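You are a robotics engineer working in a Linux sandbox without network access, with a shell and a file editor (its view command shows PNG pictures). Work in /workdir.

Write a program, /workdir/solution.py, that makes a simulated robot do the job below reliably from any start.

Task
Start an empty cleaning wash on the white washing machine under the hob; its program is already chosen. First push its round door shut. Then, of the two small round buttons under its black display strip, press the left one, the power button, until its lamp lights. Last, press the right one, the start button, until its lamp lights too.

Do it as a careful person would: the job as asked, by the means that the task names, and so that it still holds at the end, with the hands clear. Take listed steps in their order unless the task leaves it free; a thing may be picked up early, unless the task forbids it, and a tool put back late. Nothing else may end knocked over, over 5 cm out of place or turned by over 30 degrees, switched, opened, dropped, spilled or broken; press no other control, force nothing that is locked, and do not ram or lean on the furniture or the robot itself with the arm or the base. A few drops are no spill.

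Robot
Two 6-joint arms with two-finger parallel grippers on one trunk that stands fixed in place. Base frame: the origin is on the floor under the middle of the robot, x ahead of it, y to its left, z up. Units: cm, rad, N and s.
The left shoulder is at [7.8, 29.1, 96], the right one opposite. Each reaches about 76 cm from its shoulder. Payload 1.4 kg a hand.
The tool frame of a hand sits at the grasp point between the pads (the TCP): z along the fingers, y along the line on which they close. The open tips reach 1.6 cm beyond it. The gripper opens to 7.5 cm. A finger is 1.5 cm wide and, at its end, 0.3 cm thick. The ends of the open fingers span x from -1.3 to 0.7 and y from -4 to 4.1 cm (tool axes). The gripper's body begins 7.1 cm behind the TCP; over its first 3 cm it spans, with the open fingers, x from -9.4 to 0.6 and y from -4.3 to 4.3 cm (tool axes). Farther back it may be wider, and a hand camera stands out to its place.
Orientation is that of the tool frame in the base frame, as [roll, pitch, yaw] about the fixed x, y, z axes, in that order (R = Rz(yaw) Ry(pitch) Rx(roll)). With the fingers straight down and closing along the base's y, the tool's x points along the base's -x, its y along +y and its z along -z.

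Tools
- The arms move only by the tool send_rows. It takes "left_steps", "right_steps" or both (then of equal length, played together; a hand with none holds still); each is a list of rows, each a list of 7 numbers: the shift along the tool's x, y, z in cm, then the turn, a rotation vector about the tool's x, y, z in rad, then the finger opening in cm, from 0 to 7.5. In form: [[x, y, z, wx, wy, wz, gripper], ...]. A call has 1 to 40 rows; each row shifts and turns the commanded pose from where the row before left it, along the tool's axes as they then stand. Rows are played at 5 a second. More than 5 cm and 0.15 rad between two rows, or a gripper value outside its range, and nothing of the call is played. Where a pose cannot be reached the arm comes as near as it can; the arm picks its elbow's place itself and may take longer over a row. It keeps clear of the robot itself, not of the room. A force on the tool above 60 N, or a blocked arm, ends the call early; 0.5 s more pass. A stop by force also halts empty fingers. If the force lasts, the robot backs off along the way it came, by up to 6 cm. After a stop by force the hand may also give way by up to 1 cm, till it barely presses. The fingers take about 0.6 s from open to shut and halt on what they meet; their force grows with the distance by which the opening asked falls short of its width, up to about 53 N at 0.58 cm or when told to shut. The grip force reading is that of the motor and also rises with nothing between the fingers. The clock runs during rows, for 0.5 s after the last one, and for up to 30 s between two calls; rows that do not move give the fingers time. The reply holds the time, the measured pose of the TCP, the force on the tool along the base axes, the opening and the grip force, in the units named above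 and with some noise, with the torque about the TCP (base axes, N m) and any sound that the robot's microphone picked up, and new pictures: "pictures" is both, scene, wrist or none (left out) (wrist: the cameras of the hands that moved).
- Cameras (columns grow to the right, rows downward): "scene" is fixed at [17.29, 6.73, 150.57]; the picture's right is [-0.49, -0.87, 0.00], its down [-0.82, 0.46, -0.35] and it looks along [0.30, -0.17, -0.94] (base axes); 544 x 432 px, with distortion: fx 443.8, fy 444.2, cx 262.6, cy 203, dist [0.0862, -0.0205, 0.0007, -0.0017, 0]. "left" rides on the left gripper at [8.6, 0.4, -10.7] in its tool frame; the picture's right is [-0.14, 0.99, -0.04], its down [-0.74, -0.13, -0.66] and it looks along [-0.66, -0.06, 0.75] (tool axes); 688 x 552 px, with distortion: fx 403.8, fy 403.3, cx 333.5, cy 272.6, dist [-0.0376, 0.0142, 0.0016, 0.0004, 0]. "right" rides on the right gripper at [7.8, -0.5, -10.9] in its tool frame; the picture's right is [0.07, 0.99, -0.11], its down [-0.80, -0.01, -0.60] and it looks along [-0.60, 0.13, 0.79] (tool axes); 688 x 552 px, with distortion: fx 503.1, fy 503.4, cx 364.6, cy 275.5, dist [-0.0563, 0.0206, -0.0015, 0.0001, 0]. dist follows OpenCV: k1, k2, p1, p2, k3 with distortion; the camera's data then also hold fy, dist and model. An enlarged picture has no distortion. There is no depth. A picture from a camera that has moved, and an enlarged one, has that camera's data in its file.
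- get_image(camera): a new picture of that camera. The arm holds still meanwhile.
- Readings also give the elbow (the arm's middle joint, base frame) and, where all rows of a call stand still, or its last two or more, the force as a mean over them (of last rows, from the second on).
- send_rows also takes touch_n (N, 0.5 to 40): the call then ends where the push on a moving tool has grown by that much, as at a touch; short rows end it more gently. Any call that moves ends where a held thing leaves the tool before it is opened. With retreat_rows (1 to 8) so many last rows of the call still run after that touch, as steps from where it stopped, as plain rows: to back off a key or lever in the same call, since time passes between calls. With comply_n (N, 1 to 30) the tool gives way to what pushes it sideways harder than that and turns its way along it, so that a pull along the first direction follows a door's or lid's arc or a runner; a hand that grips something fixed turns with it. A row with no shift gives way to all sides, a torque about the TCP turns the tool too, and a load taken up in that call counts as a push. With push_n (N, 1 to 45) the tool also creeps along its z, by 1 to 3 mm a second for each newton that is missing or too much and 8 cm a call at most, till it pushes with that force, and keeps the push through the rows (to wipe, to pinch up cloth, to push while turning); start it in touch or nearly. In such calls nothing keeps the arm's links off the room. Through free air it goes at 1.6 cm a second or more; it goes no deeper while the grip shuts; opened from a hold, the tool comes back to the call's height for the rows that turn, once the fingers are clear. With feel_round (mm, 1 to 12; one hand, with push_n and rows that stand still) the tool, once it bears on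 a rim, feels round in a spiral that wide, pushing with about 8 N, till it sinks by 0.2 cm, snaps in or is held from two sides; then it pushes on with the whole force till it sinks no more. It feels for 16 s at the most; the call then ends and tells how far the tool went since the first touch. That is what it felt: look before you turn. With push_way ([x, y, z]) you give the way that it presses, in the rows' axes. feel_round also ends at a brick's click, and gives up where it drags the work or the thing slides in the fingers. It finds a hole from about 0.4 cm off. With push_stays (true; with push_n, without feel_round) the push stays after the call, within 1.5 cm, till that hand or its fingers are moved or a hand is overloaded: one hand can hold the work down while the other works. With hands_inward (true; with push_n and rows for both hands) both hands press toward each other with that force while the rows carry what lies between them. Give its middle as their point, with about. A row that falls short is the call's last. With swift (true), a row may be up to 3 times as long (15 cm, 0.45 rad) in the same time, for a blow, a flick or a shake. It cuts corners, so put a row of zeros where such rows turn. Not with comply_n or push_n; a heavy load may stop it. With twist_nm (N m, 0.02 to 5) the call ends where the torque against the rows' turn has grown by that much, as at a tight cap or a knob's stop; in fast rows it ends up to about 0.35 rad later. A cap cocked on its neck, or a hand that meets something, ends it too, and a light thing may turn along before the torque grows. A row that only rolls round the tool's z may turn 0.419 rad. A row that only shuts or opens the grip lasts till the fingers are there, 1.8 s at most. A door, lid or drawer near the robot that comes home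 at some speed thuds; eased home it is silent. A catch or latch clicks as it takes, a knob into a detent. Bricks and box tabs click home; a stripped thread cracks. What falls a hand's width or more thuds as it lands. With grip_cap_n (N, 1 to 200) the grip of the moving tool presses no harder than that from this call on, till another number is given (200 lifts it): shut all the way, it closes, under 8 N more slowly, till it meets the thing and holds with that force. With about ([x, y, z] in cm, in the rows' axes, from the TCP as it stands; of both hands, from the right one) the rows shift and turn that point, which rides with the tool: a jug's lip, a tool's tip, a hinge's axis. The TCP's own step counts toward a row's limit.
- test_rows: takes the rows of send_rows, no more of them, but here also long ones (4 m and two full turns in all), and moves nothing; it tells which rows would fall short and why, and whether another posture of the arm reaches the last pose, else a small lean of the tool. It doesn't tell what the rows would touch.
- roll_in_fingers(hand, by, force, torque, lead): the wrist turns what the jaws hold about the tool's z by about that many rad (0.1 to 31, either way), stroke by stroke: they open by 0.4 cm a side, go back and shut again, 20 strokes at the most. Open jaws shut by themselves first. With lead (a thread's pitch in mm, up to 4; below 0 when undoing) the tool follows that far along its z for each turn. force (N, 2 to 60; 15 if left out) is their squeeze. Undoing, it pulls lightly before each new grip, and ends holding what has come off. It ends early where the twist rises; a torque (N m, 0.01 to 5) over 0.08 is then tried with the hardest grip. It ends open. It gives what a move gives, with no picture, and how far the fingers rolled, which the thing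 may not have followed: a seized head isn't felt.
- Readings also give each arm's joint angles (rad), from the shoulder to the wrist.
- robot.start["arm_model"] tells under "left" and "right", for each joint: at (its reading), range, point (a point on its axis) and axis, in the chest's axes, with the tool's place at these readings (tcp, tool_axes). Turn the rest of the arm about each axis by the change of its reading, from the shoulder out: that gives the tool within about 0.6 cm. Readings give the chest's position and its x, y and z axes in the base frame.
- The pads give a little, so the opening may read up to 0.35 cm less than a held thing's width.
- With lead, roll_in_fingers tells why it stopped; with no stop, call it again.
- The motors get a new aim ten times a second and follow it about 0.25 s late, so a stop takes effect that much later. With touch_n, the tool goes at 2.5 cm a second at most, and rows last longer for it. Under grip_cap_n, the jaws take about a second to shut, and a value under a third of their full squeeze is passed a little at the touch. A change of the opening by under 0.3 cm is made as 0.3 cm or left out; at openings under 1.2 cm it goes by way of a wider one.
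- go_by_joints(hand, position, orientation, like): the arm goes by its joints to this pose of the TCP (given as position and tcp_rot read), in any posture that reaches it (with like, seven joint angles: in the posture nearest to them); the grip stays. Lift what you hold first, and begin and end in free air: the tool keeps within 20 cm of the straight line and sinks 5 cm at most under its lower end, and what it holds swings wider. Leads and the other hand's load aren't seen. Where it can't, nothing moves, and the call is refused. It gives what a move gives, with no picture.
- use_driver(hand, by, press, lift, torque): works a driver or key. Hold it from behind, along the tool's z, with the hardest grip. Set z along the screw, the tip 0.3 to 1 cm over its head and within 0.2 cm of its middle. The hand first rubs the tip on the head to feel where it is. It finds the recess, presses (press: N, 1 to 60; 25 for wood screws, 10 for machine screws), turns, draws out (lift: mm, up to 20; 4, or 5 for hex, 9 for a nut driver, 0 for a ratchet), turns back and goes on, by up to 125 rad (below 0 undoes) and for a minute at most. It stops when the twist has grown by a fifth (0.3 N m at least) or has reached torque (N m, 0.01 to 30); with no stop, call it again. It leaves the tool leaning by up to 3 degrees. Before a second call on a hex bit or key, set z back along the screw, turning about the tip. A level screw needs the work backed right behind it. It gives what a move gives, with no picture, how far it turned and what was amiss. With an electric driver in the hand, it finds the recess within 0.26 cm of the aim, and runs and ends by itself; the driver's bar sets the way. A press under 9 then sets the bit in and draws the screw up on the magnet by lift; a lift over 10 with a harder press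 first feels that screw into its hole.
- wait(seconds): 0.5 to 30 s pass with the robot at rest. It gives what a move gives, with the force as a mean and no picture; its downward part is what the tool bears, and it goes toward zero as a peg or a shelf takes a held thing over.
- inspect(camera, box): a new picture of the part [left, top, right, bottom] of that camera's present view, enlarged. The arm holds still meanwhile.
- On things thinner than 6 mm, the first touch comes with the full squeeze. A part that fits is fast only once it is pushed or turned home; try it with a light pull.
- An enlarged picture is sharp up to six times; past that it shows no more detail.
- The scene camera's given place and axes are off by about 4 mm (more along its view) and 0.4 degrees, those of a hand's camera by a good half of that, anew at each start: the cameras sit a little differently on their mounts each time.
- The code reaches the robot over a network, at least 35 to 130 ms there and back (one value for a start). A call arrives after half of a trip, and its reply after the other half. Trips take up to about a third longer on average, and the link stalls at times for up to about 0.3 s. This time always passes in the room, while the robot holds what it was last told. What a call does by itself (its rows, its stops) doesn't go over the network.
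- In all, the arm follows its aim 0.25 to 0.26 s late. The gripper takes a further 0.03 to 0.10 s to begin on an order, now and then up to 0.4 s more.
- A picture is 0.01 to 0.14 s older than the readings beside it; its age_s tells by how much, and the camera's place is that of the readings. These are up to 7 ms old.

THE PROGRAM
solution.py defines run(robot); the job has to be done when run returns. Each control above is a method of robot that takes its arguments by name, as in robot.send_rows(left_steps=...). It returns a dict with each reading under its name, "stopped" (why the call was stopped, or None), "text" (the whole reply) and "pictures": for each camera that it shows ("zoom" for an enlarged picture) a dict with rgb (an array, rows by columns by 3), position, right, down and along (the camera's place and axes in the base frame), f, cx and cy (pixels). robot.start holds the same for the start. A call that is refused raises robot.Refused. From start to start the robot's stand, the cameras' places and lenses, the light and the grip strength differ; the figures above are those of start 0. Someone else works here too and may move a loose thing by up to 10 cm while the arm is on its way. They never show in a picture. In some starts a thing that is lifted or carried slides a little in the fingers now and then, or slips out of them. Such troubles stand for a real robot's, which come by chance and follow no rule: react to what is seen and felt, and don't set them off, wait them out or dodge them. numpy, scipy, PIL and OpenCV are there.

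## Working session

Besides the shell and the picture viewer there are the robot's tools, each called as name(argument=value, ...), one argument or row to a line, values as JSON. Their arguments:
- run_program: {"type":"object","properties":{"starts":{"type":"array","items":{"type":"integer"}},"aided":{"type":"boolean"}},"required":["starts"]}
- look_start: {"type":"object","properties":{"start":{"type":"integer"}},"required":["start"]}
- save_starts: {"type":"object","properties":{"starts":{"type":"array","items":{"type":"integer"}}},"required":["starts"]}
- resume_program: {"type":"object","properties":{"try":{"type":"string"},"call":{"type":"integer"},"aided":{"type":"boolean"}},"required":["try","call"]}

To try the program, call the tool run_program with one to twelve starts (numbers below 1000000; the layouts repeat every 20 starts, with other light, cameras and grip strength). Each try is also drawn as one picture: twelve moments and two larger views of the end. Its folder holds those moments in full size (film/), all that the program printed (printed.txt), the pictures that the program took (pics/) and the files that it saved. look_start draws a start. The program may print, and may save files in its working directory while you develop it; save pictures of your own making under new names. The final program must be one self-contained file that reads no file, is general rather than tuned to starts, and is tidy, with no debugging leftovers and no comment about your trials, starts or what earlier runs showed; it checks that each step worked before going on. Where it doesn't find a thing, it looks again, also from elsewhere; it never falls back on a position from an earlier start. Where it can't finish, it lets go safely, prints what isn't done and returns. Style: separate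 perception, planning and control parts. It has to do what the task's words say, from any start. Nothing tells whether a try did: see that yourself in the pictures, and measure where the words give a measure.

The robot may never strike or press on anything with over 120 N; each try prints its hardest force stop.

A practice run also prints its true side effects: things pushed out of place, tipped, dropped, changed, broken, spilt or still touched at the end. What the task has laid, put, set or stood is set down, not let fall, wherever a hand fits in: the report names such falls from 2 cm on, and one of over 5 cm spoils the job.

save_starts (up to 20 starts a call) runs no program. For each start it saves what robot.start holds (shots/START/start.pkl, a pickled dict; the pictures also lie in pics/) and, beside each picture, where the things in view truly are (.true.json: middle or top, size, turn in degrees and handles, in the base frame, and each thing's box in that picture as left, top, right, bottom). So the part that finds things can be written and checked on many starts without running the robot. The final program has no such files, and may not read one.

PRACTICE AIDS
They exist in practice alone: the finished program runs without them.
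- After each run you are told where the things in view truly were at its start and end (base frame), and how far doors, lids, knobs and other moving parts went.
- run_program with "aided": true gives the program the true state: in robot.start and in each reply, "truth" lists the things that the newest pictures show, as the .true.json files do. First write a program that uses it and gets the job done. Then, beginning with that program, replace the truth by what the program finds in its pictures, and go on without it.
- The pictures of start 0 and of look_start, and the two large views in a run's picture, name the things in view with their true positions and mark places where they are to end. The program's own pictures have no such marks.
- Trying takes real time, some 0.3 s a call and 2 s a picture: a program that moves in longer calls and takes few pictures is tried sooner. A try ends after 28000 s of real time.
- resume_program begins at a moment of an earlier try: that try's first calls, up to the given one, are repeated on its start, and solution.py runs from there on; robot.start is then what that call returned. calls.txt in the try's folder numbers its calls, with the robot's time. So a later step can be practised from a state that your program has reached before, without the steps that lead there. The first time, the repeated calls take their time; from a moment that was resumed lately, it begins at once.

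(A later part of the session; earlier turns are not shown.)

```bash
cd /workdir && grep -n "find_machine" -r src && cat src/5_job.py
```

```text
src/5_job.py:180:        job.find_machine()
# ======================================================================================
# The job
# ======================================================================================

ATTEMPTS = 4


class Job:
    def __init__(self, robot):
        self.robot = robot
        self.arms = {side: Arm(robot, side) for side in ("right", "left")}
        self.working_arm = self.arms["left"]
        self.washer = None
        self.catch_heard = False

    # Moving

    def draw_back(self, but=None):
        for arm in self.arms.values():
            if arm is not but:
                arm.go_to(self.washer, rest_pose(arm.side))

    def hand_over_to(self, side):
        self.working_arm = self.arms[side]
        self.draw_back(but=self.working_arm)
        return self.working_arm

    def working_arm_first(self):
        return sorted(self.arms.values(), key=lambda arm: arm is not self.working_arm)

    def approach(self, tracks, attempt):
        """Bring the best placed arm before one of the tracks; at every second attempt the other."""
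        pushes = [push for arm in self.arms.values() for track in tracks
                  for push in plan_pushes(arm.kinematics, track)]
        pushes.sort(key=lambda push: push.cost)
        if attempt % 2:
            pushes = sorted(pushes, key=lambda push: push.side == pushes[0].side)
        for push in pushes:
            arm = self.hand_over_to(push.side)
            poses = arm.kinematics.poses(push.postures[1:])
            if arm.take_posture(self.washer, push.postures[0], then=poses):
                return arm, push
        raise Trouble("neither arm reaches it")

    # Looking

    def look(self, arm, planner, washer, attempt):
        """A view from the best of the planner's postures; None if the arm doesn't get there."""
        try:
            for posture in planner(arm.kinematics, arm.joints, arm.camera, washer, attempt):
                if arm.take_posture(washer, posture):
                    return arm.look()
        except Trouble as trouble:
            print(f"Look broken off: {trouble}.")
        return None

    def survey(self, guess):
        """Measure the machine and its door with both hands' cameras. True if that worked."""
        for attempt in range(3):
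            arms = self.working_arm_first()
            views = [self.look(arm, survey_looks, guess, attempt) for arm in arms]
            washer = any(views) and measure_washer([view for view in views if view], guess)
            if washer:
                self.washer = washer
                return True
        return False

    def door_angle(self):
        if not self.survey(self.washer):
            raise Trouble("the door is not in view")
        return self.washer.door

    def look_at_panel(self):
        for arm, attempt in product(self.working_arm_first(), range(2)):
            view = self.look(self.hand_over_to(arm.side), panel_looks, self.washer, attempt)
            if view and shows_display(view, self.washer):
                return view
        raise Trouble("the display is not in view")

    def take_aim(self, arm, part, normal):
        """A view of that part of the machine which tells where the fingertip really is."""
        for _ in range(3):
            view = arm.look()
            if locate_hand(view, self.washer, part):
                arm.camera = view
                return view
            arm.shift(-1.5 * normal)
        raise Trouble(f"the {part} is not where it was seen")

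    # The steps and their checks

    def search(self, attempt):
        for arm in self.arms.values():
            arm.follow([rest_pose(arm.side)], step=3.0)
        for side, pose in search_poses(attempt):
            arm = self.hand_over_to(side)
            guess = find_washer(arm.look()) if arm.go_to(None, pose) else None
            if guess and self.survey(replace(guess, door=deg(25))):
                return

    def machine_is_found(self):
        return self.washer is not None

    def shut_door(self, attempt):
        if self.washer.door > 2 * AJAR_ANGLE:
            self.swing_door(attempt)
            if self.door_angle() > 2 * AJAR_ANGLE:
                raise Trouble("the door did not swing to")
        self.latch_door(attempt)

    def swing_door(self, attempt):
        arm, push = self.approach(swing_tracks(self.washer), attempt)
        offset = self.take_aim(arm, "ring", push.track.normals[0]).error[:3]
        poses = [(tip - offset, tool) for tip, tool in arm.kinematics.poses(push.postures[1:-1])]
        try:
            arm.follow(poses, step=1.0)
            self.washer = push.track.washers[-1]
        finally:
            arm.shift(-STAND_OFF * push.track.normals[-1])

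    def latch_door(self, attempt):
        arm, push = self.approach(latch_tracks(self.washer, 30 if attempt % 2 else 42), attempt)
        normal, waiting_pose = push.track.normals[1], arm.aim
        door, catch, _ = push.track.points - self.take_aim(arm, "ring", normal).error[:3]
        try:
            arm.steer(door - 2.5 * normal)
            self.catch_heard = arm.press(catch, normal, beyond=4.0, force=52)
        finally:
            arm.back_off(normal, waiting_pose)

    def door_is_shut(self):
        return self.door_angle() < CATCH_ANGLE * (0.8 if self.catch_heard else 0.3)

    def press_button(self, name, attempt):
        arm, push = self.approach(button_tracks(self.washer, name), attempt)
        normal, button, waiting_pose = push.track.normals[0], push.track.points[0], arm.aim
        view = self.take_aim(arm, "strip", normal)
        try:
            for gap in (3.5, 2.2):
                arm.steer(button - view.error[:3] - gap * normal)
            closer = arm.look().following(view)
            if locate_hand(closer, self.washer, "strip"):
                view = closer
            arm.press(button - view.error[:3], normal, beyond=1.5, force=16 + 8 * attempt)
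            self.robot.wait(seconds=0.5 + attempt)
        finally:
            arm.back_off(normal, waiting_pose)

    def power_is_on(self):
        return lamp_is_lit(self.look_at_panel(), self.washer)

    def wash_is_running(self):
        """A running wash counts its time down on the display."""
        first = self.look_at_panel()
        for _ in range(4):
            self.robot.wait(seconds=2.5)
            if digits_differ(first, self.working_arm.look().following(first), self.washer):
                return True
        return False

    def carry_out(self, step, has_worked):
        """A second press undoes the first, so only a step that is seen to fail is repeated."""
        for attempt in range(ATTEMPTS):
            try:
                step(attempt)
            except (Trouble, self.robot.Refused) as trouble:
                print(f"Attempt broken off: {trouble}.")
            if has_worked():
                return
        raise Trouble(f"no success in {ATTEMPTS} attempts")


def run(robot):
    job = Job(robot)
    to_do = {"find the washing machine": (job.search, job.machine_is_found),
             "shut the door": (job.shut_door, job.door_is_shut),
             "switch the power on": (partial(job.press_button, "power"), job.power_is_on),
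             "start the wash": (partial(job.press_button, "start"), job.wash_is_running)}
    try:
        job.find_machine()
        for name in list(to_do):
            job.carry_out(*to_do[name])
            del to_do[name]
        print("The door is shut, the power lamp is lit and the display is counting down.")
    except (Trouble, robot.Refused) as trouble:
        print(f"Not done: {', '.join(to_do)} ({trouble}).")
    try:
        job.draw_back()
    except (Trouble, robot.Refused) as trouble:
        print(f"The hands are not fully drawn back ({trouble}).")
```

```bash
cd /workdir && cat dev/build.sh dev/spy.py dev/fault.py; ls runs | tail -20
```

```text
cd /workdir; cat src/[1-5]_*.py "$@" > solution.py; python3 -m py_compile solution.py && wc -l solution.py; rm -rf __pycache__


import pickle,time
LOG=[]; TAG=['']; OUT=open('out.txt','w'); SPY=[None]
np.set_printoptions(precision=2,suppress=True,linewidth=200)
def note(*a): print(*a,file=OUT,flush=True)
def tr(r): return {t['name']:t for t in r.get('truth') or []}
class Spy:
    def __init__(s,r): s.r=r; s.start=r.start; s.Refused=r.Refused; LOG.append(('start',r.start)); s.T=tr(r.start); s.job=None; SPY[0]=s
    def __getattr__(s,n):
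        def f(**kw):
            r=getattr(s.r,n)(**kw); s.T.update(tr(r))
            if n!='test_rows': LOG.append((TAG[0],dict(r,kw=kw)))
            elif 'fall short' in r['text']: note('   test:',r['text'][:130])
            if n=='send_rows':
                h='left' if 'left_steps' in kw else 'right'; W=s.job.washer or Washer(np.zeros(3),0.); R=Rotation.from_euler('xyz',r[h+'_tcp_rot']).as_matrix()
                note(TAG[0],h,r['time'],W.to_own(r[h+'_position']+R@FINGERTIP),'F',(r.get(h+'_mean force',r[h+'_force'])@W.axes).round(),r.get('heard') or '',r['stopped'] or '',[s.T.get('washing machine '+x,{}).get('now') for x in ('door','power button','start button')] if s.T else '')
            return r
        return f
def tagged(cls,name):
    g=getattr(cls,name)
    def f(self,*a,**k):
        old=TAG[0]; TAG[0]=name+('_'+a[0] if a and isinstance(a[0],str) else '')
        if cls is Job: SPY[0].job=self
        try: r=g(self,*a,**k)
        finally: TAG[0]=old
        if r is not None: note('*',name,r)
        return r
    setattr(cls,name,f)
for n in 'search survey swing_door latch_door press_button power_is_on wash_is_running door_is_shut'.split(): tagged(Job,n)
for n in '_touch _bear_down'.split(): tagged(Arm,n)
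def verr(v): return np.r_[v.error[:3],np.degrees(v.error[3:])]
def wtxt(W): return W and f'{W.origin} yaw {np.degrees(W.yaw):.1f} door {np.degrees(W.door):.2f} scale {W.scale:.3f}'
def logged(name,txt):
    g=globals()[name]
    def f(*a):
        r=g(*a); note('*',name,*txt(r,*a)); return r
    globals()[name]=f
logged('find_washer',lambda r,v:(wtxt(r),))
logged('measure_washer',lambda r,V,g:(wtxt(r),*[(verr(v),[round(float(support(v,r,n,1)),2) for n in ('strip','ring')]) for v in V if r]))
logged('locate_hand',lambda r,v,W,p:(TAG[0],r,verr(v),round(support(v,W,p,1),2)))
_press=Arm.press
def press(self,point,normal,**k):
    r=_press(self,point,normal,**k); note('* pressed',TAG[0],self.side,r,'off',(self.tip-point)@SPY[0].job.washer.axes,'give %.1f'%length(self.aim[0]-self.tip),(self.reading[self.side+'_force']@SPY[0].job.washer.axes).round()); return r
Arm.press=press
logged('lamp_is_lit',lambda r,v,W:(r,round(float(v.patch(W,LAMP)[...,1].max()/np.median(v.patch(W,LAMP)[...,1])),2),round(float(digits_glow(v,W).mean()),3)))
logged('digits_differ',lambda r,a,b,W:(r,round(float(np.mean(np.abs(digits_glow(a,W)-digits_glow(b,W))>0.5)),4)))
_run=run
def run(robot):
    try: _run(Spy(robot))
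    finally: pickle.dump(LOG,open('log.pkl','wb'))

MODES={(39.52, 40.64, 89.44): 'deaf', (36.09, 16.32, 91.56): 'other', (37.4, 12.81, 92.74): 'other', (37.59, 12.25, 91.25): 'other', (30.42, 39.14, 97.28): 'miss', (39.4, 40.64, 90.07): 'blind', (29.71, 15.51, 97.08): 'late', (36.69, 47.27, 87.58): 'deaf other'}
_run2=run
class Faulty:
    def __init__(s,r,m): s.r=r; s.m=m; s.start=r.start; s.Refused=r.Refused; s.n=0
    def __getattr__(s,n):
        def f(**kw):
            r=getattr(s.r,n)(**kw)
            if 'deaf' in s.m: r.pop('heard',None)
            if n=='get_image':
                s.n+=1
                if 'blind' in s.m or ('late' in s.m and s.n<=3):
                    for p in r['pictures'].values(): p['rgb']=np.uint8(np.random.randint(90,110,p['rgb'].shape))
            return r
        return f
def run(robot):
    m=MODES[min(MODES,key=lambda k:length(np.subtract(k,robot.start['left_position'])))]; print('MODE',m)
    if 'other' in m:
        a=Job.shut_door; b=Job.press_button
        Job.shut_door=lambda s,k:a(s,k+1); Job.press_button=lambda s,n,k:b(s,n,k+1)
    if 'miss' in m:
        bt=button_tracks; done=set()
        def f(W,n):
            t=bt(W,n)
            if n not in done: t[0].points=t[0].points+W.axes[:,1]*3; done.add(n)
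            return t
        globals()['button_tracks']=f
    _run2(Faulty(robot,m))
015_start12
015_start13
015_start14
015_start4
016_start15
016_start16
016_start17
016_start19
016_start20
016_start33
016_start38
016_start42
017_start18
017_start2
017_start20
017_start22
017_start23
017_start34
017_start37
017_start38
```

```bash
cd /workdir && sed -i '/job.find_machine()/d' src/5_job.py && python3 -m pyflakes --version 2>/dev/null; sh dev/build.sh && cat src/1_model.py src/2_perception.py
```

```text
1078 solution.py
"""Start a wash: push the washing machine's door shut, then press Power, then Start.

Perception fits a drawing of the machine's front to the edges in the pictures.
Planning picks the arm and the slant of the hand with which the soft joints can push.
Control moves an arm and presses with it. The job, at the end, checks step by step.
Units are cm, rad and N.
"""
from dataclasses import dataclass, replace
from functools import partial
from itertools import product

import cv2
import numpy as np
from scipy.ndimage import map_coordinates
from scipy.optimize import least_squares
from scipy.spatial.transform import Rotation

deg = np.radians
FINGERTIP = np.array([-0.5, 0.0, 1.6])      # the corner of the shut fingers that pushes (tool axes)


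class Trouble(Exception):
    """A step of the job could not be done."""


def rotation(vector):
    return Rotation.from_rotvec(vector).as_matrix()


def rotation_vector(matrix):
    return Rotation.from_matrix(matrix).as_rotvec()


def length(vector):
    return np.linalg.norm(vector, axis=-1)


def unit(vector):
    return vector / np.maximum(length(vector), 1e-9)[..., None]


def dot(first, second):
    return np.sum(first * second, axis=-1)


def across(vector, direction):
    """The part of a vector at right angles to a unit direction."""
    return vector - dot(vector, direction)[..., None] * direction


def bearing(vector):
    return np.arctan2(vector[..., 1], vector[..., 0])


def gap_to_box(points, middle, half_size):
    return length(np.maximum(np.abs(points - middle) - half_size, 0))


# ======================================================================================
# The appliance
# ======================================================================================
# Its own axes: x into the machine, y to the left, z up, from the foot of the power button.

STRIP = (2.5, -12.5, 5.12, 1.98)                # display strip: left, right, top, bottom
DIGITS = (-2.0, -8.0, 4.8, 2.3)
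LABEL = (3.55, -11.5, -54.0, -60.4)
LAMP = (-1.4, -2.6, 0.6, -0.6)                  # the power lamp lies within this box
BUTTONS = {"power": 0.0, "start": -10.5}
BUTTON_HEIGHT = 0.45
DIAL = ([-1.5, 15.5, 1.6], [1.5, 2.7, 2.7])     # middle, half size
HINGE = np.array([-1.3, 38.6, -31.95])
DOOR_MIDDLE = 23.6                              # from the hinge
DOOR_RADIUS = 23.0
DOOR_FACE = 3.0                                 # face of the white ring, from the hinge's plane
HANDLE = ([-5.0, -21.3, 0.0], [2.5, 1.2, 6.0])  # middle, half size, in the door's axes
RING_MIDDLE = 19.6                              # radius at which the ring is pushed
CATCH_ANGLE = deg(2.5)                          # the door meets its catch here


@dataclass(frozen=True)
class Washer:
    """Where the machine stands in the base frame, and how far its door is open."""
    origin: np.ndarray
    yaw: float
    door: float = 0.0
    scale: float = 1.0

    @classmethod
    def from_numbers(cls, numbers):
        return cls(numbers[:3], *numbers[3:])

    @property
    def numbers(self):
        return np.r_[self.origin, self.yaw, self.door, self.scale]

    @property
    def axes(self):
        return rotation([0, 0, self.yaw])

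    @property
    def door_axes(self):
        return rotation([0, 0, self.yaw - self.door])

    def to_base(self, points):
        return self.origin + self.scale * np.asarray(points) @ self.axes.T

    def to_own(self, points):
        return (points - self.origin) @ self.axes / self.scale

    def door_to_base(self, points):
        """Door points are given from the door's middle, in the axes of the shut door."""
        from_hinge = np.asarray(points) - [0, DOOR_MIDDLE, 0]
        return self.to_base(HINGE) + self.scale * from_hinge @ self.door_axes.T

    def to_door(self, points):
        from_hinge = (points - self.to_base(HINGE)) @ self.door_axes / self.scale
        return from_hinge + [0, DOOR_MIDDLE, 0]

    def gap_to_door(self, points):
        own = self.to_door(points)
        disc = np.hypot(np.maximum(length(own[..., 1:]) - DOOR_RADIUS, 0),
                        np.maximum(np.abs(own[..., 0]) - DOOR_FACE, 0))
        return np.minimum(disc, gap_to_box(own, *HANDLE))


# ======================================================================================
# Perception
# ======================================================================================
# A hand's error is the shift and the turn, at its fingertip, from its reported pose to its
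# true one. Its camera rides with it, so fitting a picture tells where the tip really is.

HAND_ERROR = np.r_[[1.0] * 3, deg([3.0] * 3)]       # standard deviations
GRIPPER_OUTLINE = [(0.7, 3.8), (1.25, 0), (3.15, -4.3), (3.15, -5.2), (4.9, -5.2), (4.9, -12)]


def corners(box, depth=0.0):
    """A box's corners, anticlockwise from the top left as seen from the front."""
    left, right, top, bottom = box
    return np.array([[depth, left, top], [depth, left, bottom],
                     [depth, right, bottom], [depth, right, top]])


def grid(box):
    left, right, top, bottom = box
    y, z = np.meshgrid(np.arange(left, right, -0.05), np.arange(top, bottom, -0.05))
    return np.dstack([0 * y, y, z])


def line(start, end, count):
    points = np.linspace(start, end, count + 2)[1:-1]
    return np.stack([points, points + 0.1 * unit(np.subtract(end, start))], 1)


def rectangle(box, depth, counts):
    ends = corners(box, depth)
    return np.vstack([line(ends[i], ends[(i + 1) % 4], counts[i % 2]) for i in range(4)])


def circle(middle, radius, count):
    angles = np.linspace(0, 2 * np.pi, count, endpoint=False)[:, None] + [0, 0.01]
    return middle + radius * np.stack([0 * angles, -np.cos(angles), np.sin(angles)], -1)


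class Drawing:
    """The front's edges as short strokes with the darker side on their left."""

    def __init__(self):
        parts = [  # name, how sharply it is defined (cm), strokes
            ("strip", 0.03, rectangle(STRIP, 0.0, (7, 24))),
            ("label", 0.1, rectangle(LABEL, 0.3, (4, 8))),
            ("side", 0.4, line([0.45, -14.95, 5], [0.45, -14.95, -60], 22)),
            ("drum", 0.2, circle([1.4, 15.05, -31.95], 17.0, 48)),
            ("ring", 0.2, circle([-2.45, 0, 0], 17.1, 120)),
            ("seam", 0.2, line([0.3, 44, -3.55], [0.3, -14, -3.55], 40)),
            ("seam", 0.2, line([0.35, 44, 6.75], [0.35, -14, 6.75], 30)),
            ("seam", 0.15, line([0.05, 23.3, 6], [0.05, 23.3, -3], 8))]
        self.strokes = np.vstack([strokes for _, _, strokes in parts])
        self.names = np.array([name for name, _, strokes in parts for _ in strokes])
        self.softness = np.array([soft for _, soft, strokes in parts for _ in strokes])

    def placed(self, washer):
        on_door = (self.names == "ring")[:, None, None]
        return np.where(on_door, washer.door_to_base(self.strokes), washer.to_base(self.strokes))


DRAWING = Drawing()


def sample(image, pixels, order=1):
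    return map_coordinates(image, [pixels[..., 1], pixels[..., 0]], order=order)


class View:
    """An undistorted picture from a hand's camera, with that hand's pose and estimated error."""

    def __init__(self, picture, tip, tool):
        self.tip, self.tool = tip, tool
        self.error = self.expected_error = np.zeros(6)
        self.spread = HAND_ERROR
        self.position = np.array(picture["position"], float)
        axes = np.transpose([picture[name] for name in ("right", "down", "along")])
        self.axes = Rotation.from_matrix(axes).as_matrix()
        self.lens = np.array([[picture["f"], 0, picture["cx"]],
                              [0, picture.get("fy", picture["f"]), picture["cy"]], [0, 0, 1]])
        distortion = np.array(picture.get("dist", np.zeros(5)), float)
        self.rgb = cv2.undistort(np.float32(picture["rgb"]), self.lens, distortion)
        self.light = cv2.GaussianBlur(self.rgb[..., 1:].mean(2), (0, 0), 0.8) + 10
        self.clear = self._beside_gripper(distortion)

    def _beside_gripper(self, distortion):
        """A mask of the pixels that show the room."""
        frame = cv2.undistort(np.ones(self.light.shape, np.uint8), self.lens, distortion)
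        frame = cv2.erode(frame, np.ones((7, 7)), borderValue=0)
        half = np.array([[0, y, z] for y, z in GRIPPER_OUTLINE])
        outline = self.tip + (np.vstack([half, half[::-1] * [1, -1, 1]]) - FINGERTIP) @ self.tool.T
        return cv2.fillPoly(frame, [np.int32(self.project(outline))], 0)

    def following(self, earlier):
        """The hand has hardly moved since that view, so its error is much the same."""
        self.error = self.expected_error = earlier.error
        self.spread = HAND_ERROR / 4
        return self

    @property
    def eye(self):
        return self.tip + self.error[:3] + rotation(self.error[3:]) @ (self.position - self.tip)

    def project(self, points, error=None):
        """Pixels of the points; with a stack of errors, one set of pixels for each."""
        error = self.error if error is None else error
        from_tip = points.reshape(-1, 3) - self.tip - error[..., None, :3]
        from_eye = from_tip @ rotation(error[..., 3:]) + self.tip - self.position
        rays = from_eye @ self.axes @ self.lens.T
        pixels = np.where(rays[..., 2:] > 0.1, rays[..., :2] / np.maximum(rays[..., 2:], 0.1), -1e4)
        return pixels.reshape(*error.shape[:-1], *points.shape[:-1], 2)

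    def project_strokes(self, strokes, error=None):
        """Pixels of the strokes, and the directions toward their brighter side."""
        ends = self.project(strokes, error)
        along = unit(ends[..., 1, :] - ends[..., 0, :])
        return ends[..., 0, :], along[..., ::-1] * [-1, 1]

    def rays(self, pixels):
        return unit(np.c_[pixels, np.ones(len(pixels))] @ np.linalg.inv(self.lens).T @ self.axes.T)

    def shows(self, pixels):
        return sample(self.clear, pixels, order=0) > 0

    def margins(self, points, tips, tools):
        """By how many pixels the points would be in view with the hand at each of these poses."""
        turns = rotation_vector(rotation(self.error[3:]) @ tools @ self.tool.T)
        moves = np.hstack([tips + self.error[:3] - self.tip, turns])
        from_border = cv2.distanceTransform(self.clear, cv2.DIST_L2, 3)
        return sample(from_border, self.project(points, moves))

    def patch(self, washer, box):
        """The colours of a box on the panel, seen square on."""
        pixels = np.float32(self.project(washer.to_base(grid(box))))
        return cv2.GaussianBlur(cv2.remap(self.rgb, pixels, None, cv2.INTER_LINEAR), (0, 0), 1.5)


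def in_sight(view, washer):
    """Which strokes face the camera and aren't hidden by the door."""
    points = DRAWING.placed(washer)[:, 0]
    past_door = washer.gap_to_door(np.linspace(points, view.eye, 40)).min(0) > 0.3
    before_door = unit(washer.to_door(view.eye))[0] < -0.2
    return np.where(DRAWING.names == "ring", before_door, past_door)


@dataclass
class Matches:
    """For the strokes that a view shows: the edge found near each, if there is one."""
    strokes: np.ndarray
    pixels: np.ndarray
    normals: np.ndarray
    tolerances: np.ndarray
    found: np.ndarray

    def misfit(self, drawn):
        """How many tolerances each stroke, drawn at these pixels, lies beside its edge."""
        return dot(drawn - self.pixels, self.normals) * self.found / self.tolerances


def match_edges(view, washer, reach):
    """Search across each stroke, so many pixels beyond its tolerance, for its edge or seam."""
    strokes = DRAWING.placed(washer)
    pixels, normals = view.project_strokes(strokes)
    shown = np.flatnonzero(in_sight(view, washer) & view.shows(pixels))
    pixels, normals = pixels[shown], normals[shown]
    pixels_per_cm = view.lens[0, 0] / length(strokes[shown, 0] - view.eye)
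    tolerances = np.hypot(0.6, DRAWING.softness[shown] * pixels_per_cm)

    offsets = np.arange(-30, 30, 0.25)
    probes = pixels[:, None] + offsets[:, None] * normals[:, None]

    def light(shift):
        return sample(view.light, probes + shift * normals[:, None])

    step, groove = light(1) - light(-1), np.minimum(light(2.5), light(-2.5)) - light(0)
    strength = np.where((DRAWING.names[shown] == "seam")[:, None], 2 * groove, step)
    strength *= view.shows(probes) & (np.abs(offsets) < reach + 1.5 * tolerances[:, None])
    best = np.arange(len(shown)), strength.argmax(1)
    return Matches(shown, probes[best], normals, tolerances, strength[best] > 0.08 * light(0)[best])


def support(view, washer, name, at_least):
    """The share of a part's strokes that lie on edges; 0 if fewer than so many are in view."""
    matches = match_edges(view, washer, reach=0.5)
    found = matches.found[DRAWING.names[matches.strokes] == name]
    return found.mean() if len(found) >= at_least else 0.0


def fit(views, washer, freedom):
    """Adjust the machine and the cameras' errors until the drawing lies on the edges.

    The freedom is how uncertain each of the machine's numbers is beforehand.
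    """
    expected = np.concatenate([washer.numbers] + [view.expected_error for view in views])
    spread = np.concatenate([np.maximum(freedom, 1e-4)] + [view.spread for view in views])
    state = np.concatenate([washer.numbers] + [view.error for view in views])

    def misfit(numbers, all_matches):
        own, *errors = numbers.reshape(-1, 6)
        points = DRAWING.placed(Washer.from_numbers(own))[:, 0]
        return np.concatenate([each.misfit(view.project(points[each.strokes], error))
                               for view, error, each in zip(views, errors, all_matches)])

    for reach in (12, 8, 6, 4, 2, 2):
        matches = [match_edges(view, washer, reach) for view in views]
        residuals = misfit(state, matches)
        slopes = np.array([misfit(state + nudge, matches) - residuals
                           for nudge in 1e-3 * np.diag(spread)]) / 1e-3
        step = np.zeros(len(state))
        for outlier in np.geomspace(reach, 1.0, 8):
            weighted = slopes / (1 + ((residuals + step @ slopes) / outlier) ** 2) ** 2
            step = np.linalg.solve(weighted @ slopes.T + np.eye(len(state)),
                                   (expected - state) / spread - weighted @ residuals)
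        state = state + step * spread
        washer = Washer.from_numbers(state[:6])
        for view, error in zip(views, state[6:].reshape(-1, 6)):
            view.error = error
    return washer


def doubled(directions):
    """Directions at twice their angle, so that the two flanks of a seam agree."""
    x, y = np.moveaxis(directions, -1, 0)
    return np.stack([x * x - y * y, 2 * x * y], -1)


def edge_field(view, blur):
    """Directions across strong edges, plain and doubled, smeared over so many pixels."""
    slope = np.dstack(np.gradient(np.log(view.light))[::-1]) * view.clear[..., None]
    slope /= np.maximum(length(slope), 0.1)[..., None]
    field = cv2.GaussianBlur(np.dstack([slope, doubled(slope)]), (0, 0), blur)
    field[[0, -1]] = field[:, [0, -1]] = 0
    return field


def agreement(field, pixels, normals, is_seam=False):
    """How well each stroke agrees with the edges around it."""
    height, width, _ = field.shape
    nearest = np.int32(np.clip(pixels + 0.5, 0, [width - 1, height - 1]))
    around = field[nearest[..., 1], nearest[..., 0]]
    return np.where(is_seam, dot(around[..., 2:], doubled(normals)), dot(around[..., :2], normals))


def align(view, washer, breadth, ignored=""):
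    """Search widely for the camera's error that lays the drawing roughly over the picture."""
    chosen = np.flatnonzero(in_sight(view, washer) & (DRAWING.names != ignored))[::2]
    strokes, is_seam = DRAWING.placed(washer)[chosen], DRAWING.names[chosen] == "seam"
    nearness = 1 / length(strokes[:, 0] - view.eye)
    random = np.random.default_rng(0)
    errors = np.zeros((3000, 6))
    for blur, jitter in ((10, breadth), (7, 0.25 * breadth), (4, 0.15), (2.5, 0.07)):
        errors = errors + jitter * random.standard_normal(errors.shape)
        drawn = view.project_strokes(strokes, view.expected_error + errors * view.spread)
        score = agreement(edge_field(view, blur), *drawn, is_seam) @ nearness
        score /= 1 + 0.01 * dot(errors, errors)
        errors = np.repeat(errors[np.argsort(-score)[:30]], 40, axis=0)
    view.error = view.expected_error + errors[0] * view.spread


def search_door(views, washer):
    """The machine with the door at the angle at which its ring agrees best with the views."""
    candidates = [replace(washer, door=angle) for angle in deg(np.arange(90))]
    scores = np.zeros(len(candidates))
    for view in views:
        field = edge_field(view, 3)
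        for i, candidate in enumerate(candidates):
            ring = DRAWING.placed(candidate)[(DRAWING.names == "ring") & in_sight(view, candidate)]
            scores[i] += agreement(field, *view.project_strokes(ring)).sum()
    return candidates[scores.argmax()]


def dark_quadrangles(view):
    """Corners of the dark four-sided patches in a picture."""
    found = []
    white = np.percentile(view.light[view.clear > 0], 80)
    for share in (0.55, 0.67, 0.4, 0.3):
        dark = np.uint8(view.light < share * white)
        for contour in cv2.findContours(dark, cv2.RETR_LIST, cv2.CHAIN_APPROX_SIMPLE)[0]:
            hull = cv2.convexHull(contour)
            if cv2.contourArea(contour) < 120 or len(hull) < 4 or not view.shows(hull).all():
                continue
            quadrangle = cv2.approxPolyN(np.float32(hull), 4).reshape(4, 2)
            is_new = all(length(quadrangle.mean(0) - other.mean(0)) > 3 for other in found)
            if is_new and cv2.contourArea(contour) > 0.85 * cv2.contourArea(quadrangle):
                found.append(quadrangle)
    return found


def washer_from_strip(view, quadrangle):
    """Place the machine, and turn the camera a little, so that the strip has these corners."""
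    rays = view.rays(quadrangle)
    sight = unit(rays.mean(0))
    left_to_right = np.argsort(np.cross(rays, sight)[:, 2])
    left, right = (sorted(pair, key=lambda i: rays[i, 2]) for pair in left_to_right.reshape(2, 2))
    order = left[::-1] + right
    distance = (STRIP[0] - STRIP[1]) / length(rays[left[0]] - rays[right[0]])

    def unpack(numbers):
        return Washer(numbers[:3], numbers[3]), np.r_[0, 0, 0, numbers[4:]]

    def misfit(numbers):
        washer, error = unpack(numbers)
        pixels = view.project(washer.to_base(corners(STRIP)), error)
        return np.r_[(pixels - quadrangle[order]).ravel(), error / view.spread]

    guess = np.r_[view.position + distance * sight, bearing(sight), 0, 0, 0]
    washer, view.error = unpack(least_squares(misfit, guess, max_nfev=30).x)
    return washer


def find_washer(view):
    """Look for the black strip with the panel's seams around it; None if it isn't there."""
    best = (0.5, None, view.error)
    for quadrangle in dark_quadrangles(view):
        washer = fit([view], washer_from_strip(view, quadrangle), [5, 5, 5, deg(10), 0, 0])
        if support(view, washer, "strip", 50) > 0.85 and length(washer.origin - view.eye) < 130:
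            candidate = (support(view, washer, "seam", 15), washer, view.error)
            best = max(best, candidate, key=lambda each: each[0])
    _, washer, view.error = best
    return washer


def measure_washer(views, guess):
    """The machine and its door from views of the whole front; None if they don't bear it out."""
    for breadth in (1.2, 1.8, 0.7):
        for view in views:
            align(view, guess, breadth, ignored="ring")
        washer = guess
        for scale_freedom in (0.0, 0.01):
            washer = replace(search_door(views, washer), scale=1.0)
            washer = fit(views, washer, [3, 3, 3, deg(4), deg(4), scale_freedom])
        fits = np.array([[support(view, washer, "strip", 30) > 0.85,
                          support(view, washer, "ring", 30) > 0.8] for view in views])
        if fits.any(0).all() and fits.any(1).all():
            return washer
    return None


def locate_hand(view, washer, part):
    """Estimate the hand's error from a view of that part; False if the part isn't seen."""
    best_share, best_error = 0.0, view.expected_error
    for breadth in (0.8, 1.3, 0.4, 1.0, 1.7):
        align(view, washer, breadth)
        fitted = fit([view], washer, [0, 0, 0, 0, deg(1), 0])
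        if support(view, fitted, part, 12) > 0.75:
            share = match_edges(view, fitted, reach=0.5).found.mean()
            if share > best_share:
                best_share, best_error = share, view.error
        if best_share > 0.9:
            break
    view.error = best_error
    return best_share > 0


def shows_display(view, washer):
    """Whether the view can be fitted to the panel and shows all of the lamp and the digits."""
    return locate_hand(view, washer, "strip") and all(
        view.shows(view.project(washer.to_base(grid(box)))).all() for box in (LAMP, DIGITS))


def digits_glow(view, washer):
    """How brightly each spot of the display glows, from 0 to 1."""
    return np.clip((view.patch(washer, DIGITS)[..., 0] - 60) / 120, 0, 1)


def lamp_is_lit(view, washer):
    """The lamp is a green dot on the white panel; the display lights up with it."""
    green = view.patch(washer, LAMP)[..., 1]
    return green.max() > 1.15 * np.median(green) or digits_glow(view, washer).mean() > 0.1


def digits_differ(first, second, washer):
    change = np.abs(digits_glow(first, washer) - digits_glow(second, washer))
    return np.mean(change > 0.5) > 0.003
```

```bash
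cd /workdir && cat src/3_planning.py src/4_control.py
```

```text
# ======================================================================================
# Planning
# ======================================================================================
# A pose is the place of the shut fingers' tip together with the tool's axes.

JOINT_STIFFNESS = np.array([8e3, 8e3, 8e3, 8e3, 1e3, 1e3, 1e3])     # N cm / rad
HAND_SPHERES = np.array([[-8.4, -3.5, -8.1, 1], [-8.4, 3.5, -8.1, 1],   # x, y, z, radius
                         [-0.4, -3.5, -8.1, 1], [-0.4, 3.5, -8.1, 1],
                         [-4.4, 0.0, -13.0, 6], [8.5, 0.0, -11.5, 3]])
LINK_RADIUS = 4.0
SHOULDER_PLATE = ([4, 0, 85], [11, 43, 3])                          # middle, half size
FRICTION_ANGLE = deg(12)    # a push may lean this far from the normal without slipping
AJAR_ANGLE = deg(5)         # the door is swung this far, and then latched with a fresh aim
AIM_ABOVE = 0.3             # the fingers' flat end lies below the corner that is aimed
STAND_OFF = 6.0             # the tip waits this far in front of what it will push
MAX_GIVE = 22.0             # an arm that trails its command much farther counts as blocked


def tool_axes(azimuth, dip):
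    """Fingers toward that azimuth and that far below level, with the camera underneath."""
    azimuth, dip = np.broadcast_arrays(azimuth, dip)
    z = np.stack([np.cos(azimuth) * np.cos(dip), np.sin(azimuth) * np.cos(dip), -np.sin(dip)], -1)
    y = np.stack([-np.sin(azimuth), np.cos(azimuth), 0 * azimuth], -1)
    return np.stack([np.cross(y, z), y, z], -1)


class Kinematics:
    """One arm's geometry. All methods work on stacks of postures or poses."""

    def __init__(self, start, side):
        model = start["arm_model"][side]
        chest, chest_axes = np.array(start["chest position"]), np.array(start["chest axes"])
        self.side = side
        self.home = np.array(model["at"])
        self.low, self.high = np.array(model["range"]).T
        self.points = chest + np.array(model["point"]) @ chest_axes
        self.directions = np.array(model["axis"]) @ chest_axes
        self.tool = Rotation.from_matrix((model["tool_axes"] @ chest_axes).T).as_matrix()
        self.tip = chest + model["tcp"] @ chest_axes + self.tool @ FINGERTIP
        self.shoulder = self.points[1]

    def forward(self, joints):
        """Tip, tool axes, and a point on and the direction of each joint's axis."""
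        turn, shift = np.tile(np.eye(3), (len(joints), 1, 1)), np.zeros((len(joints), 3))
        points, directions = [], []
        for point, direction, angle in zip(self.points, self.directions, (joints - self.home).T):
            points.append(turn @ point + shift)
            directions.append(turn @ direction)
            turn = turn @ rotation(np.outer(angle, direction))
            shift = points[-1] - turn @ point
        tip, tool = turn @ self.tip + shift, turn @ self.tool
        return tip, tool, np.stack(points, 1), np.stack(directions, 1)

    def poses(self, joints):
        return list(zip(*self.forward(joints)[:2]))

    def inverse(self, tips, tools):
        """Postures for the poses, and whether each one reaches its pose."""
        joints = np.tile(self.home, (len(tips), 1))
        for _ in range(30):
            tip, tool, points, directions = self.forward(joints)
            error = np.hstack([tips - tip, 20 * rotation_vector(tools @ tool.mT)])
            jacobian = np.dstack([np.cross(directions, tip[:, None] - points), 20 * directions]).mT
            damped = jacobian @ jacobian.mT + np.eye(6)
            step = (jacobian.mT @ np.linalg.solve(damped, error[..., None]))[..., 0]
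            step /= np.maximum(1, np.abs(step).max(1, keepdims=True) / 0.35)
            joints = np.clip(joints + step, self.low, self.high)
        return joints, length(error) < 0.1

    def slack(self, joints):
        """Angle left before a joint's end, a straight elbow or a folded wrist."""
        _, _, points, _ = self.forward(joints)
        to_ends = np.minimum(joints - self.low, self.high - joints)
        to_ends[:, 5] -= 0.12
        upper_arm, forearm = unit(points[:, 3] - points[:, 1]), unit(points[:, 4] - points[:, 3])
        bend = np.arccos(np.clip(dot(upper_arm, forearm), -1, 1))
        return np.minimum(to_ends[:, self.high > self.low].min(1), bend - 0.2)

    def pushing(self, joints, normal, force):
        """The command that makes the soft joints push with that force from these postures.

        The push leans toward the hand's own line as far as friction allows, to spare the wrist.
        """
        tip, _, points, directions = self.forward(joints)
        hand = unit(tip - points[:, 5])
        sideways = across(hand, normal)
        lean = np.minimum(np.arcsin(length(sideways)), FRICTION_ANGLE)
        push = np.reshape(force, (-1, 1)) * (normal + np.tan(lean)[:, None] * unit(sideways))
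        torque = dot(np.cross(directions, tip[:, None] - points), push[:, None])
        return joints + torque / JOINT_STIFFNESS


def gap_to_room(washer, points):
    """Distance to the robot's shoulder plate, the kitchen's fronts, the dial and the door."""
    plate = gap_to_box(points, *SHOULDER_PLATE)
    if washer is None:
        return plate
    own = washer.to_own(points)
    return np.min([plate, -own[..., 0], gap_to_box(own, *DIAL), washer.gap_to_door(points)], 0)


def clearance(kinematics, washer, joints):
    """Room around the arm and the hand's body, and room around the fingertip."""
    tip, tool, points, _ = kinematics.forward(joints)
    spheres = tip[:, None] + (HAND_SPHERES[:, :3] - FINGERTIP) @ tool.mT
    hand = gap_to_room(washer, spheres) - HAND_SPHERES[:, 3]
    links = gap_to_room(washer, points[:, 3:6]) - LINK_RADIUS
    return np.minimum(hand.min(1), links.min(1)), gap_to_room(washer, tip)


def plan_routes(kinematics, washer, start, goal):
    """A few ways through free air from one posture to another, the best first.

    They differ in which joints move early and which late.
    """
    timing = np.array(list(product((1, 0.5, 2), repeat=5)))[:, [0, 1, 1, 2, 3, 4, 4]]
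    routes = start + (goal - start) * np.linspace(0, 1, 15)[:, None] ** timing[:, None]
    postures = routes.reshape(-1, 7)
    room = np.minimum(*clearance(kinematics, washer, postures)).reshape(routes.shape[:2])
    tips = kinematics.forward(postures)[0].reshape(len(routes), -1, 3)
    cost = length(np.diff(tips, axis=1)).sum(1) + np.sum(np.maximum(7 - room, 0) ** 2, 1)
    free = room.min(1) > min(3.0, room[0, 0] - 0.5, room[0, -1] - 0.5)
    return [kinematics.poses(routes[i, 1:]) for i in np.argsort(cost) if free[i]][:9:3]


@dataclass
class Track:
    """Places on a surface that the tip is to push in turn, and the force needed at the last."""
    points: np.ndarray
    normals: np.ndarray
    washers: list                   # the machine as it will be at each point
    force: float
    tilts: tuple = (0.0,)           # how much steeper the hand may begin than it ends


@dataclass
class Push:
    """How one arm follows a track: first posture in front of it, last the hardest command."""
    side: str
    track: Track
    postures: np.ndarray
    cost: float


def door_tracks(washer, angles, spots, handle_force, tilts=(0.0,)):
    """Tracks of spots on the door's white ring, given as angles up from its handle."""
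    washers = [replace(washer, door=angle) for angle in angles]
    normals = np.array([each.door_axes[:, 0] for each in washers])
    tracks = []
    for above_handle in spots:
        spot = [-DOOR_FACE, -RING_MIDDLE * np.cos(above_handle), RING_MIDDLE * np.sin(above_handle)]
        leverage = (DOOR_MIDDLE + RING_MIDDLE) / (DOOR_MIDDLE - spot[1])
        points = np.array([each.door_to_base(spot) for each in washers])
        tracks.append(Track(points, normals, washers, handle_force * leverage, tilts))
    return tracks


def swing_tracks(washer):
    """The light push that brings the door to just before its catch."""
    angles = np.linspace(washer.door, AJAR_ANGLE, 5)
    return door_tracks(washer, angles, deg([36, 52, 70]), 8.0, tilts=deg([0, 20, 40]))


def latch_tracks(washer, handle_force):
    """The hard push through the catch, with a reserve of reach."""
    angles = [max(washer.door, CATCH_ANGLE), CATCH_ANGLE, -deg(2)]
    return door_tracks(washer, angles, deg([32, 40, 50]), handle_force)


def button_tracks(washer, name):
    """From the button's face to a little behind the panel, as a reserve of reach."""
    points = washer.to_base([[depth, BUTTONS[name], AIM_ABOVE] for depth in (-BUTTON_HEIGHT, 0.7)])
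    return [Track(points, np.tile(washer.axes[:, 0], (2, 1)), [washer] * 2, 20.0)]


def plan_pushes(kinematics, track):
    """Some slants of the hand, the best first, with which this arm can follow the track."""
    points = np.vstack([track.points[0] - STAND_OFF * track.normals[0], track.points])
    normals = np.vstack([track.normals[0], track.normals])
    slants = np.array(list(product(np.linspace(0, 0.6, 7), deg(np.arange(5, 41, 5)), track.tilts)))
    ease, dip, tilt = slants.T[..., None]
    facing, outward = bearing(normals), bearing(points - kinematics.shoulder)
    still_to_go = np.r_[1, np.linspace(1, 0, len(track.points))]
    tools = tool_axes(facing + ease * (outward - facing), dip + tilt * still_to_go)
    joints, reached = kinematics.inverse(np.tile(points, (len(slants), 1)), tools.reshape(-1, 3, 3))

    def worst(values):
        return values.reshape(len(slants), -1).min(1)

    postures = joints.reshape(len(slants), -1, 7)
    hardest = kinematics.pushing(postures[:, -1], normals[-1], track.force)
    room = np.min([clearance(kinematics, washer, postures[:, i])[0]
                   for i, washer in enumerate(track.washers[:1] + track.washers)], 0)
    slack = np.minimum(worst(kinematics.slack(joints)), kinematics.slack(hardest))
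    off_normal = np.arccos(dot(tools[..., 2], normals)).mean(1)
    give = length(kinematics.forward(hardest)[0] - points[-1])
    wrist_bend = length((hardest - postures[:, -1])[:, 4:])
    cost = (2 * wrist_bend + give / 25 + off_normal + track.force / 50
            + 5 * np.maximum(0.2 - slack, 0) + 0.3 * np.maximum(3 - room, 0))
    usable = worst(reached) & (slack > 0.03) & (room > 1.2) & (give < MAX_GIVE)
    return [Push(kinematics.side, track, np.vstack([postures[i], hardest[i]]), cost[i])
            for i in np.argsort(cost) if usable[i]][:16:3]


def mirrored(side, x, y, z, azimuth, dip):
    """A pose given for the left hand (angles in degrees), for either hand."""
    sign = 1 if side == "left" else -1
    return np.array([x, sign * y, z], float), tool_axes(sign * deg(azimuth), deg(dip))


def rest_pose(side):
    """Drawn back above the robot's own shoulder plate."""
    return mirrored(side, 30, 26, 105, -10, 72)


def search_poses(attempt):
    """Hands close to the robot, with the cameras looking out at the height of a control panel."""
    looks = [[("left", -50, 42), ("left", -20, 42)], [("right", -20, 50), ("left", -80, 42)],
             [("left", -45, 55), ("right", -50, 45)], [("right", 10, 55), ("left", 10, 45)]]
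    return [(side, mirrored(side, 33, 16, 97, *slant)) for side, *slant in looks[attempt]]


def plan_looks(kinematics, joints, camera, washer, tips, needed, wanted):
    """Postures, the best first, from which the camera shows these points beside the fingers."""
    slants = np.array(list(product(deg(np.arange(-40, 41, 8)), deg(np.arange(10, 101, 5)))))
    tips, (aside, dip) = np.repeat(tips, len(slants), 0), np.tile(slants, (len(tips), 1)).T
    tools = tool_axes(bearing((needed.mean(0) + wanted.mean(0)) / 2 - tips) + aside, dip)
    score = (np.minimum(camera.margins(needed, tips, tools).min(1), 40)
             * (0.25 + np.minimum(camera.margins(wanted, tips, tools) / 25, 1).mean(1)))
    postures, reached = kinematics.inverse(tips, tools)
    room = np.minimum(*clearance(kinematics, washer, postures))
    usable = reached & (kinematics.slack(postures) > 0.03) & (room > 4)
    return [postures[i] for i in np.argsort(length(postures - joints) - score) if usable[i]][:8]


def survey_looks(kinematics, joints, camera, washer, attempt):
    """Looks at the whole front from close to the robot; from another place at each attempt.

    After the first attempt the left hand, which is on the hinge's side, puts the door first.
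    """
    sign = 1 if kinematics.side == "left" else -1
    tips = np.array(list(product([27, 32], [sign * (17, 26, 12)[attempt]], [97, 103, 109])), float)
    points = DRAWING.placed(washer)[:, 0]
    strip, ring, label = (points[DRAWING.names == name] for name in ("strip", "ring", "label"))
    needed, wanted = strip[::4], np.vstack([ring, label])
    if attempt and kinematics.side == "left":
        needed, wanted = ring[:len(ring) // 2], points[::2]
    return plan_looks(kinematics, joints, camera, washer, tips, needed, wanted)


def panel_looks(kinematics, joints, camera, washer, attempt):
    """Looks at the display and the lamp from nearby; from another place at each attempt."""
    tips = washer.to_base(list(product([-10 - 3 * attempt], [-2, -8], [4, 9])))
    needed = washer.to_base(np.vstack([corners(DIGITS), corners(LAMP)]))
    wanted = washer.to_base(corners(STRIP))
    return plan_looks(kinematics, joints, camera, washer, tips, needed, wanted)


# ======================================================================================
# Control
# ======================================================================================

class Arm:
    """Moves one arm with its fingers shut, and keeps track of the pose that it was told."""

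    def __init__(self, robot, side):
        self.robot, self.side = robot, side
        self.kinematics = Kinematics(robot.start, side)
        self.reading = robot.start
        self.aim = self.pose
        self.camera = View(robot.start["pictures"][side], *self.pose)
        self.clicked = False

    @property
    def pose(self):
        tool = Rotation.from_euler("xyz", self.reading[f"{self.side}_tcp_rot"]).as_matrix()
        return self.reading[f"{self.side}_position"] + tool @ FINGERTIP, tool

    @property
    def tip(self):
        return self.pose[0]

    @property
    def joints(self):
        return np.array(self.reading[f"{self.side}_joint angles"])

    def look(self):
        return View(self.robot.get_image(camera=self.side)["pictures"][self.side], *self.pose)

    def _rows(self, poses, step, turn):
        rows = []
        for (tip, tool), (next_tip, next_tool) in zip([self.aim] + poses, poses):
            shift = next_tip - tip - (next_tool - tool) @ FINGERTIP
            twist = rotation_vector(tool.T @ next_tool)
            count = int(max(length(shift) / step, length(twist) / turn)) + 1
            for i in range(count):
                along_tool = shift @ tool @ rotation(twist * i / count)
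                rows.append([*(np.r_[along_tool, twist] / count).tolist(), 0.0])
        return rows

    def can_follow(self, poses):
        try:
            reply = self.robot.test_rows(**{f"{self.side}_steps": self._rows(poses, 50.0, 1.0)})
        except self.robot.Refused:
            return False
        return "would fall short" not in reply["text"]

    def follow(self, poses, step, settle=0):
        """Go through the poses, so many cm a row. A move that is cut short is Trouble."""
        rows = self._rows(poses, step, 0.1) + [[0.0] * 7] * settle
        for first in range(0, len(rows), 40):
            self.reading = self.robot.send_rows(**{f"{self.side}_steps": rows[first:first + 40]})
            self.clicked |= "click" in str(self.reading.get("heard"))
            if self.reading["stopped"] or "out of reach" in self.reading["text"]:
                self.aim = self.pose
                raise Trouble(self.reading["stopped"] or f"the {self.side} hand fell short")
        self.aim = poses[-1]

    def take_posture(self, washer, posture, then=()):
        """Go to a posture through free air, if the poses in `then` are in reach from there."""
        for route in plan_routes(self.kinematics, washer, self.joints, posture):
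            if self.can_follow(route + list(then)):
                self.follow(route, step=3.0, settle=2)
                return True
        return False

    def go_to(self, washer, pose):
        """Go to a pose through free air; False if no way leads there."""
        if length(pose[0] - self.aim[0]) < 0.2 and np.allclose(pose[1], self.aim[1], atol=0.02):
            return True
        postures, reached = self.kinematics.inverse(pose[0][None], pose[1][None])
        return reached[0] and self.take_posture(washer, postures[0])

    def shift(self, by):
        """Shift the hand by that much, as nearly as the joints' ranges allow."""
        postures, _ = self.kinematics.inverse((self.aim[0] + by)[None], self.aim[1][None])
        self.follow(self.kinematics.poses(postures), step=1.5, settle=1)

    def steer(self, goal):
        """Bring the tip to a place nearby in spite of the joints' friction.

        Each joint lags behind its command, so one that must turn back has its lag reversed.
        """
        tip, tool = self.pose
        (now, told, wanted), _ = self.kinematics.inverse(np.array([tip, self.aim[0], goal]),
                                                         np.array([tool, self.aim[1], tool]))
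        lag, way = told - now, wanted - now
        turns_back = (lag * way < 0) & (np.abs(way) > 0.002)
        command = wanted + np.where(turns_back, np.clip(-0.6 * lag, -0.012, 0.012), lag)
        self.follow(self.kinematics.poses(command[None]), step=0.6, settle=1)

    def press(self, point, normal, beyond, force):
        """Press on a point until something clicks, with that force at most. True if it did."""
        self.clicked = False
        self.steer(point - 1.2 * normal)
        self._touch(point, normal, beyond)
        self._bear_down(normal, np.arange(8, force + 1, 4))
        return self.clicked

    def _touch(self, point, normal, beyond):
        """Creep toward a point until a click, or until the tip stays behind its command."""
        shortfall = 0.0
        while not self.clicked and shortfall < 0.4:
            if (self.tip - point) @ normal > beyond:
                raise Trouble("the fingertip met nothing")
            correction = np.clip(0.6 * across(point - self.tip, normal), -0.3, 0.3)
            goal = self.tip + 0.25 * normal + correction
            self.steer(goal)
            shortfall = max(shortfall + (goal - self.tip) @ normal - 0.03, 0.0)

    def _bear_down(self, normal, forces):
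        """Push harder and harder until a click, a slip or the end of the arm's range."""
        first_touch = self.tip
        for force in forces:
            if self.clicked or length(across(self.tip - first_touch, normal)) > 2.5:
                return
            postures = self.kinematics.pushing(self.joints[None], normal, force)
            command = self.kinematics.poses(postures)[0]
            if length(command[0] - self.tip) > MAX_GIVE or not self.can_follow([command]):
                return
            if (command[0] - self.aim[0]) @ normal > 0:
                self.follow([command], step=0.7, settle=2)

    def back_off(self, normal, waiting_pose):
        """Take the load off the joints, leave the surface squarely and return to that pose."""
        tip, tool = self.pose
        self.follow([(tip, tool), (tip - 2.0 * normal, tool), waiting_pose], step=1.0, settle=2)
```

```bash
cd /workdir && sh dev/build.sh dev/spy.py dev/fault.py
```

```text
1157 solution.py
```

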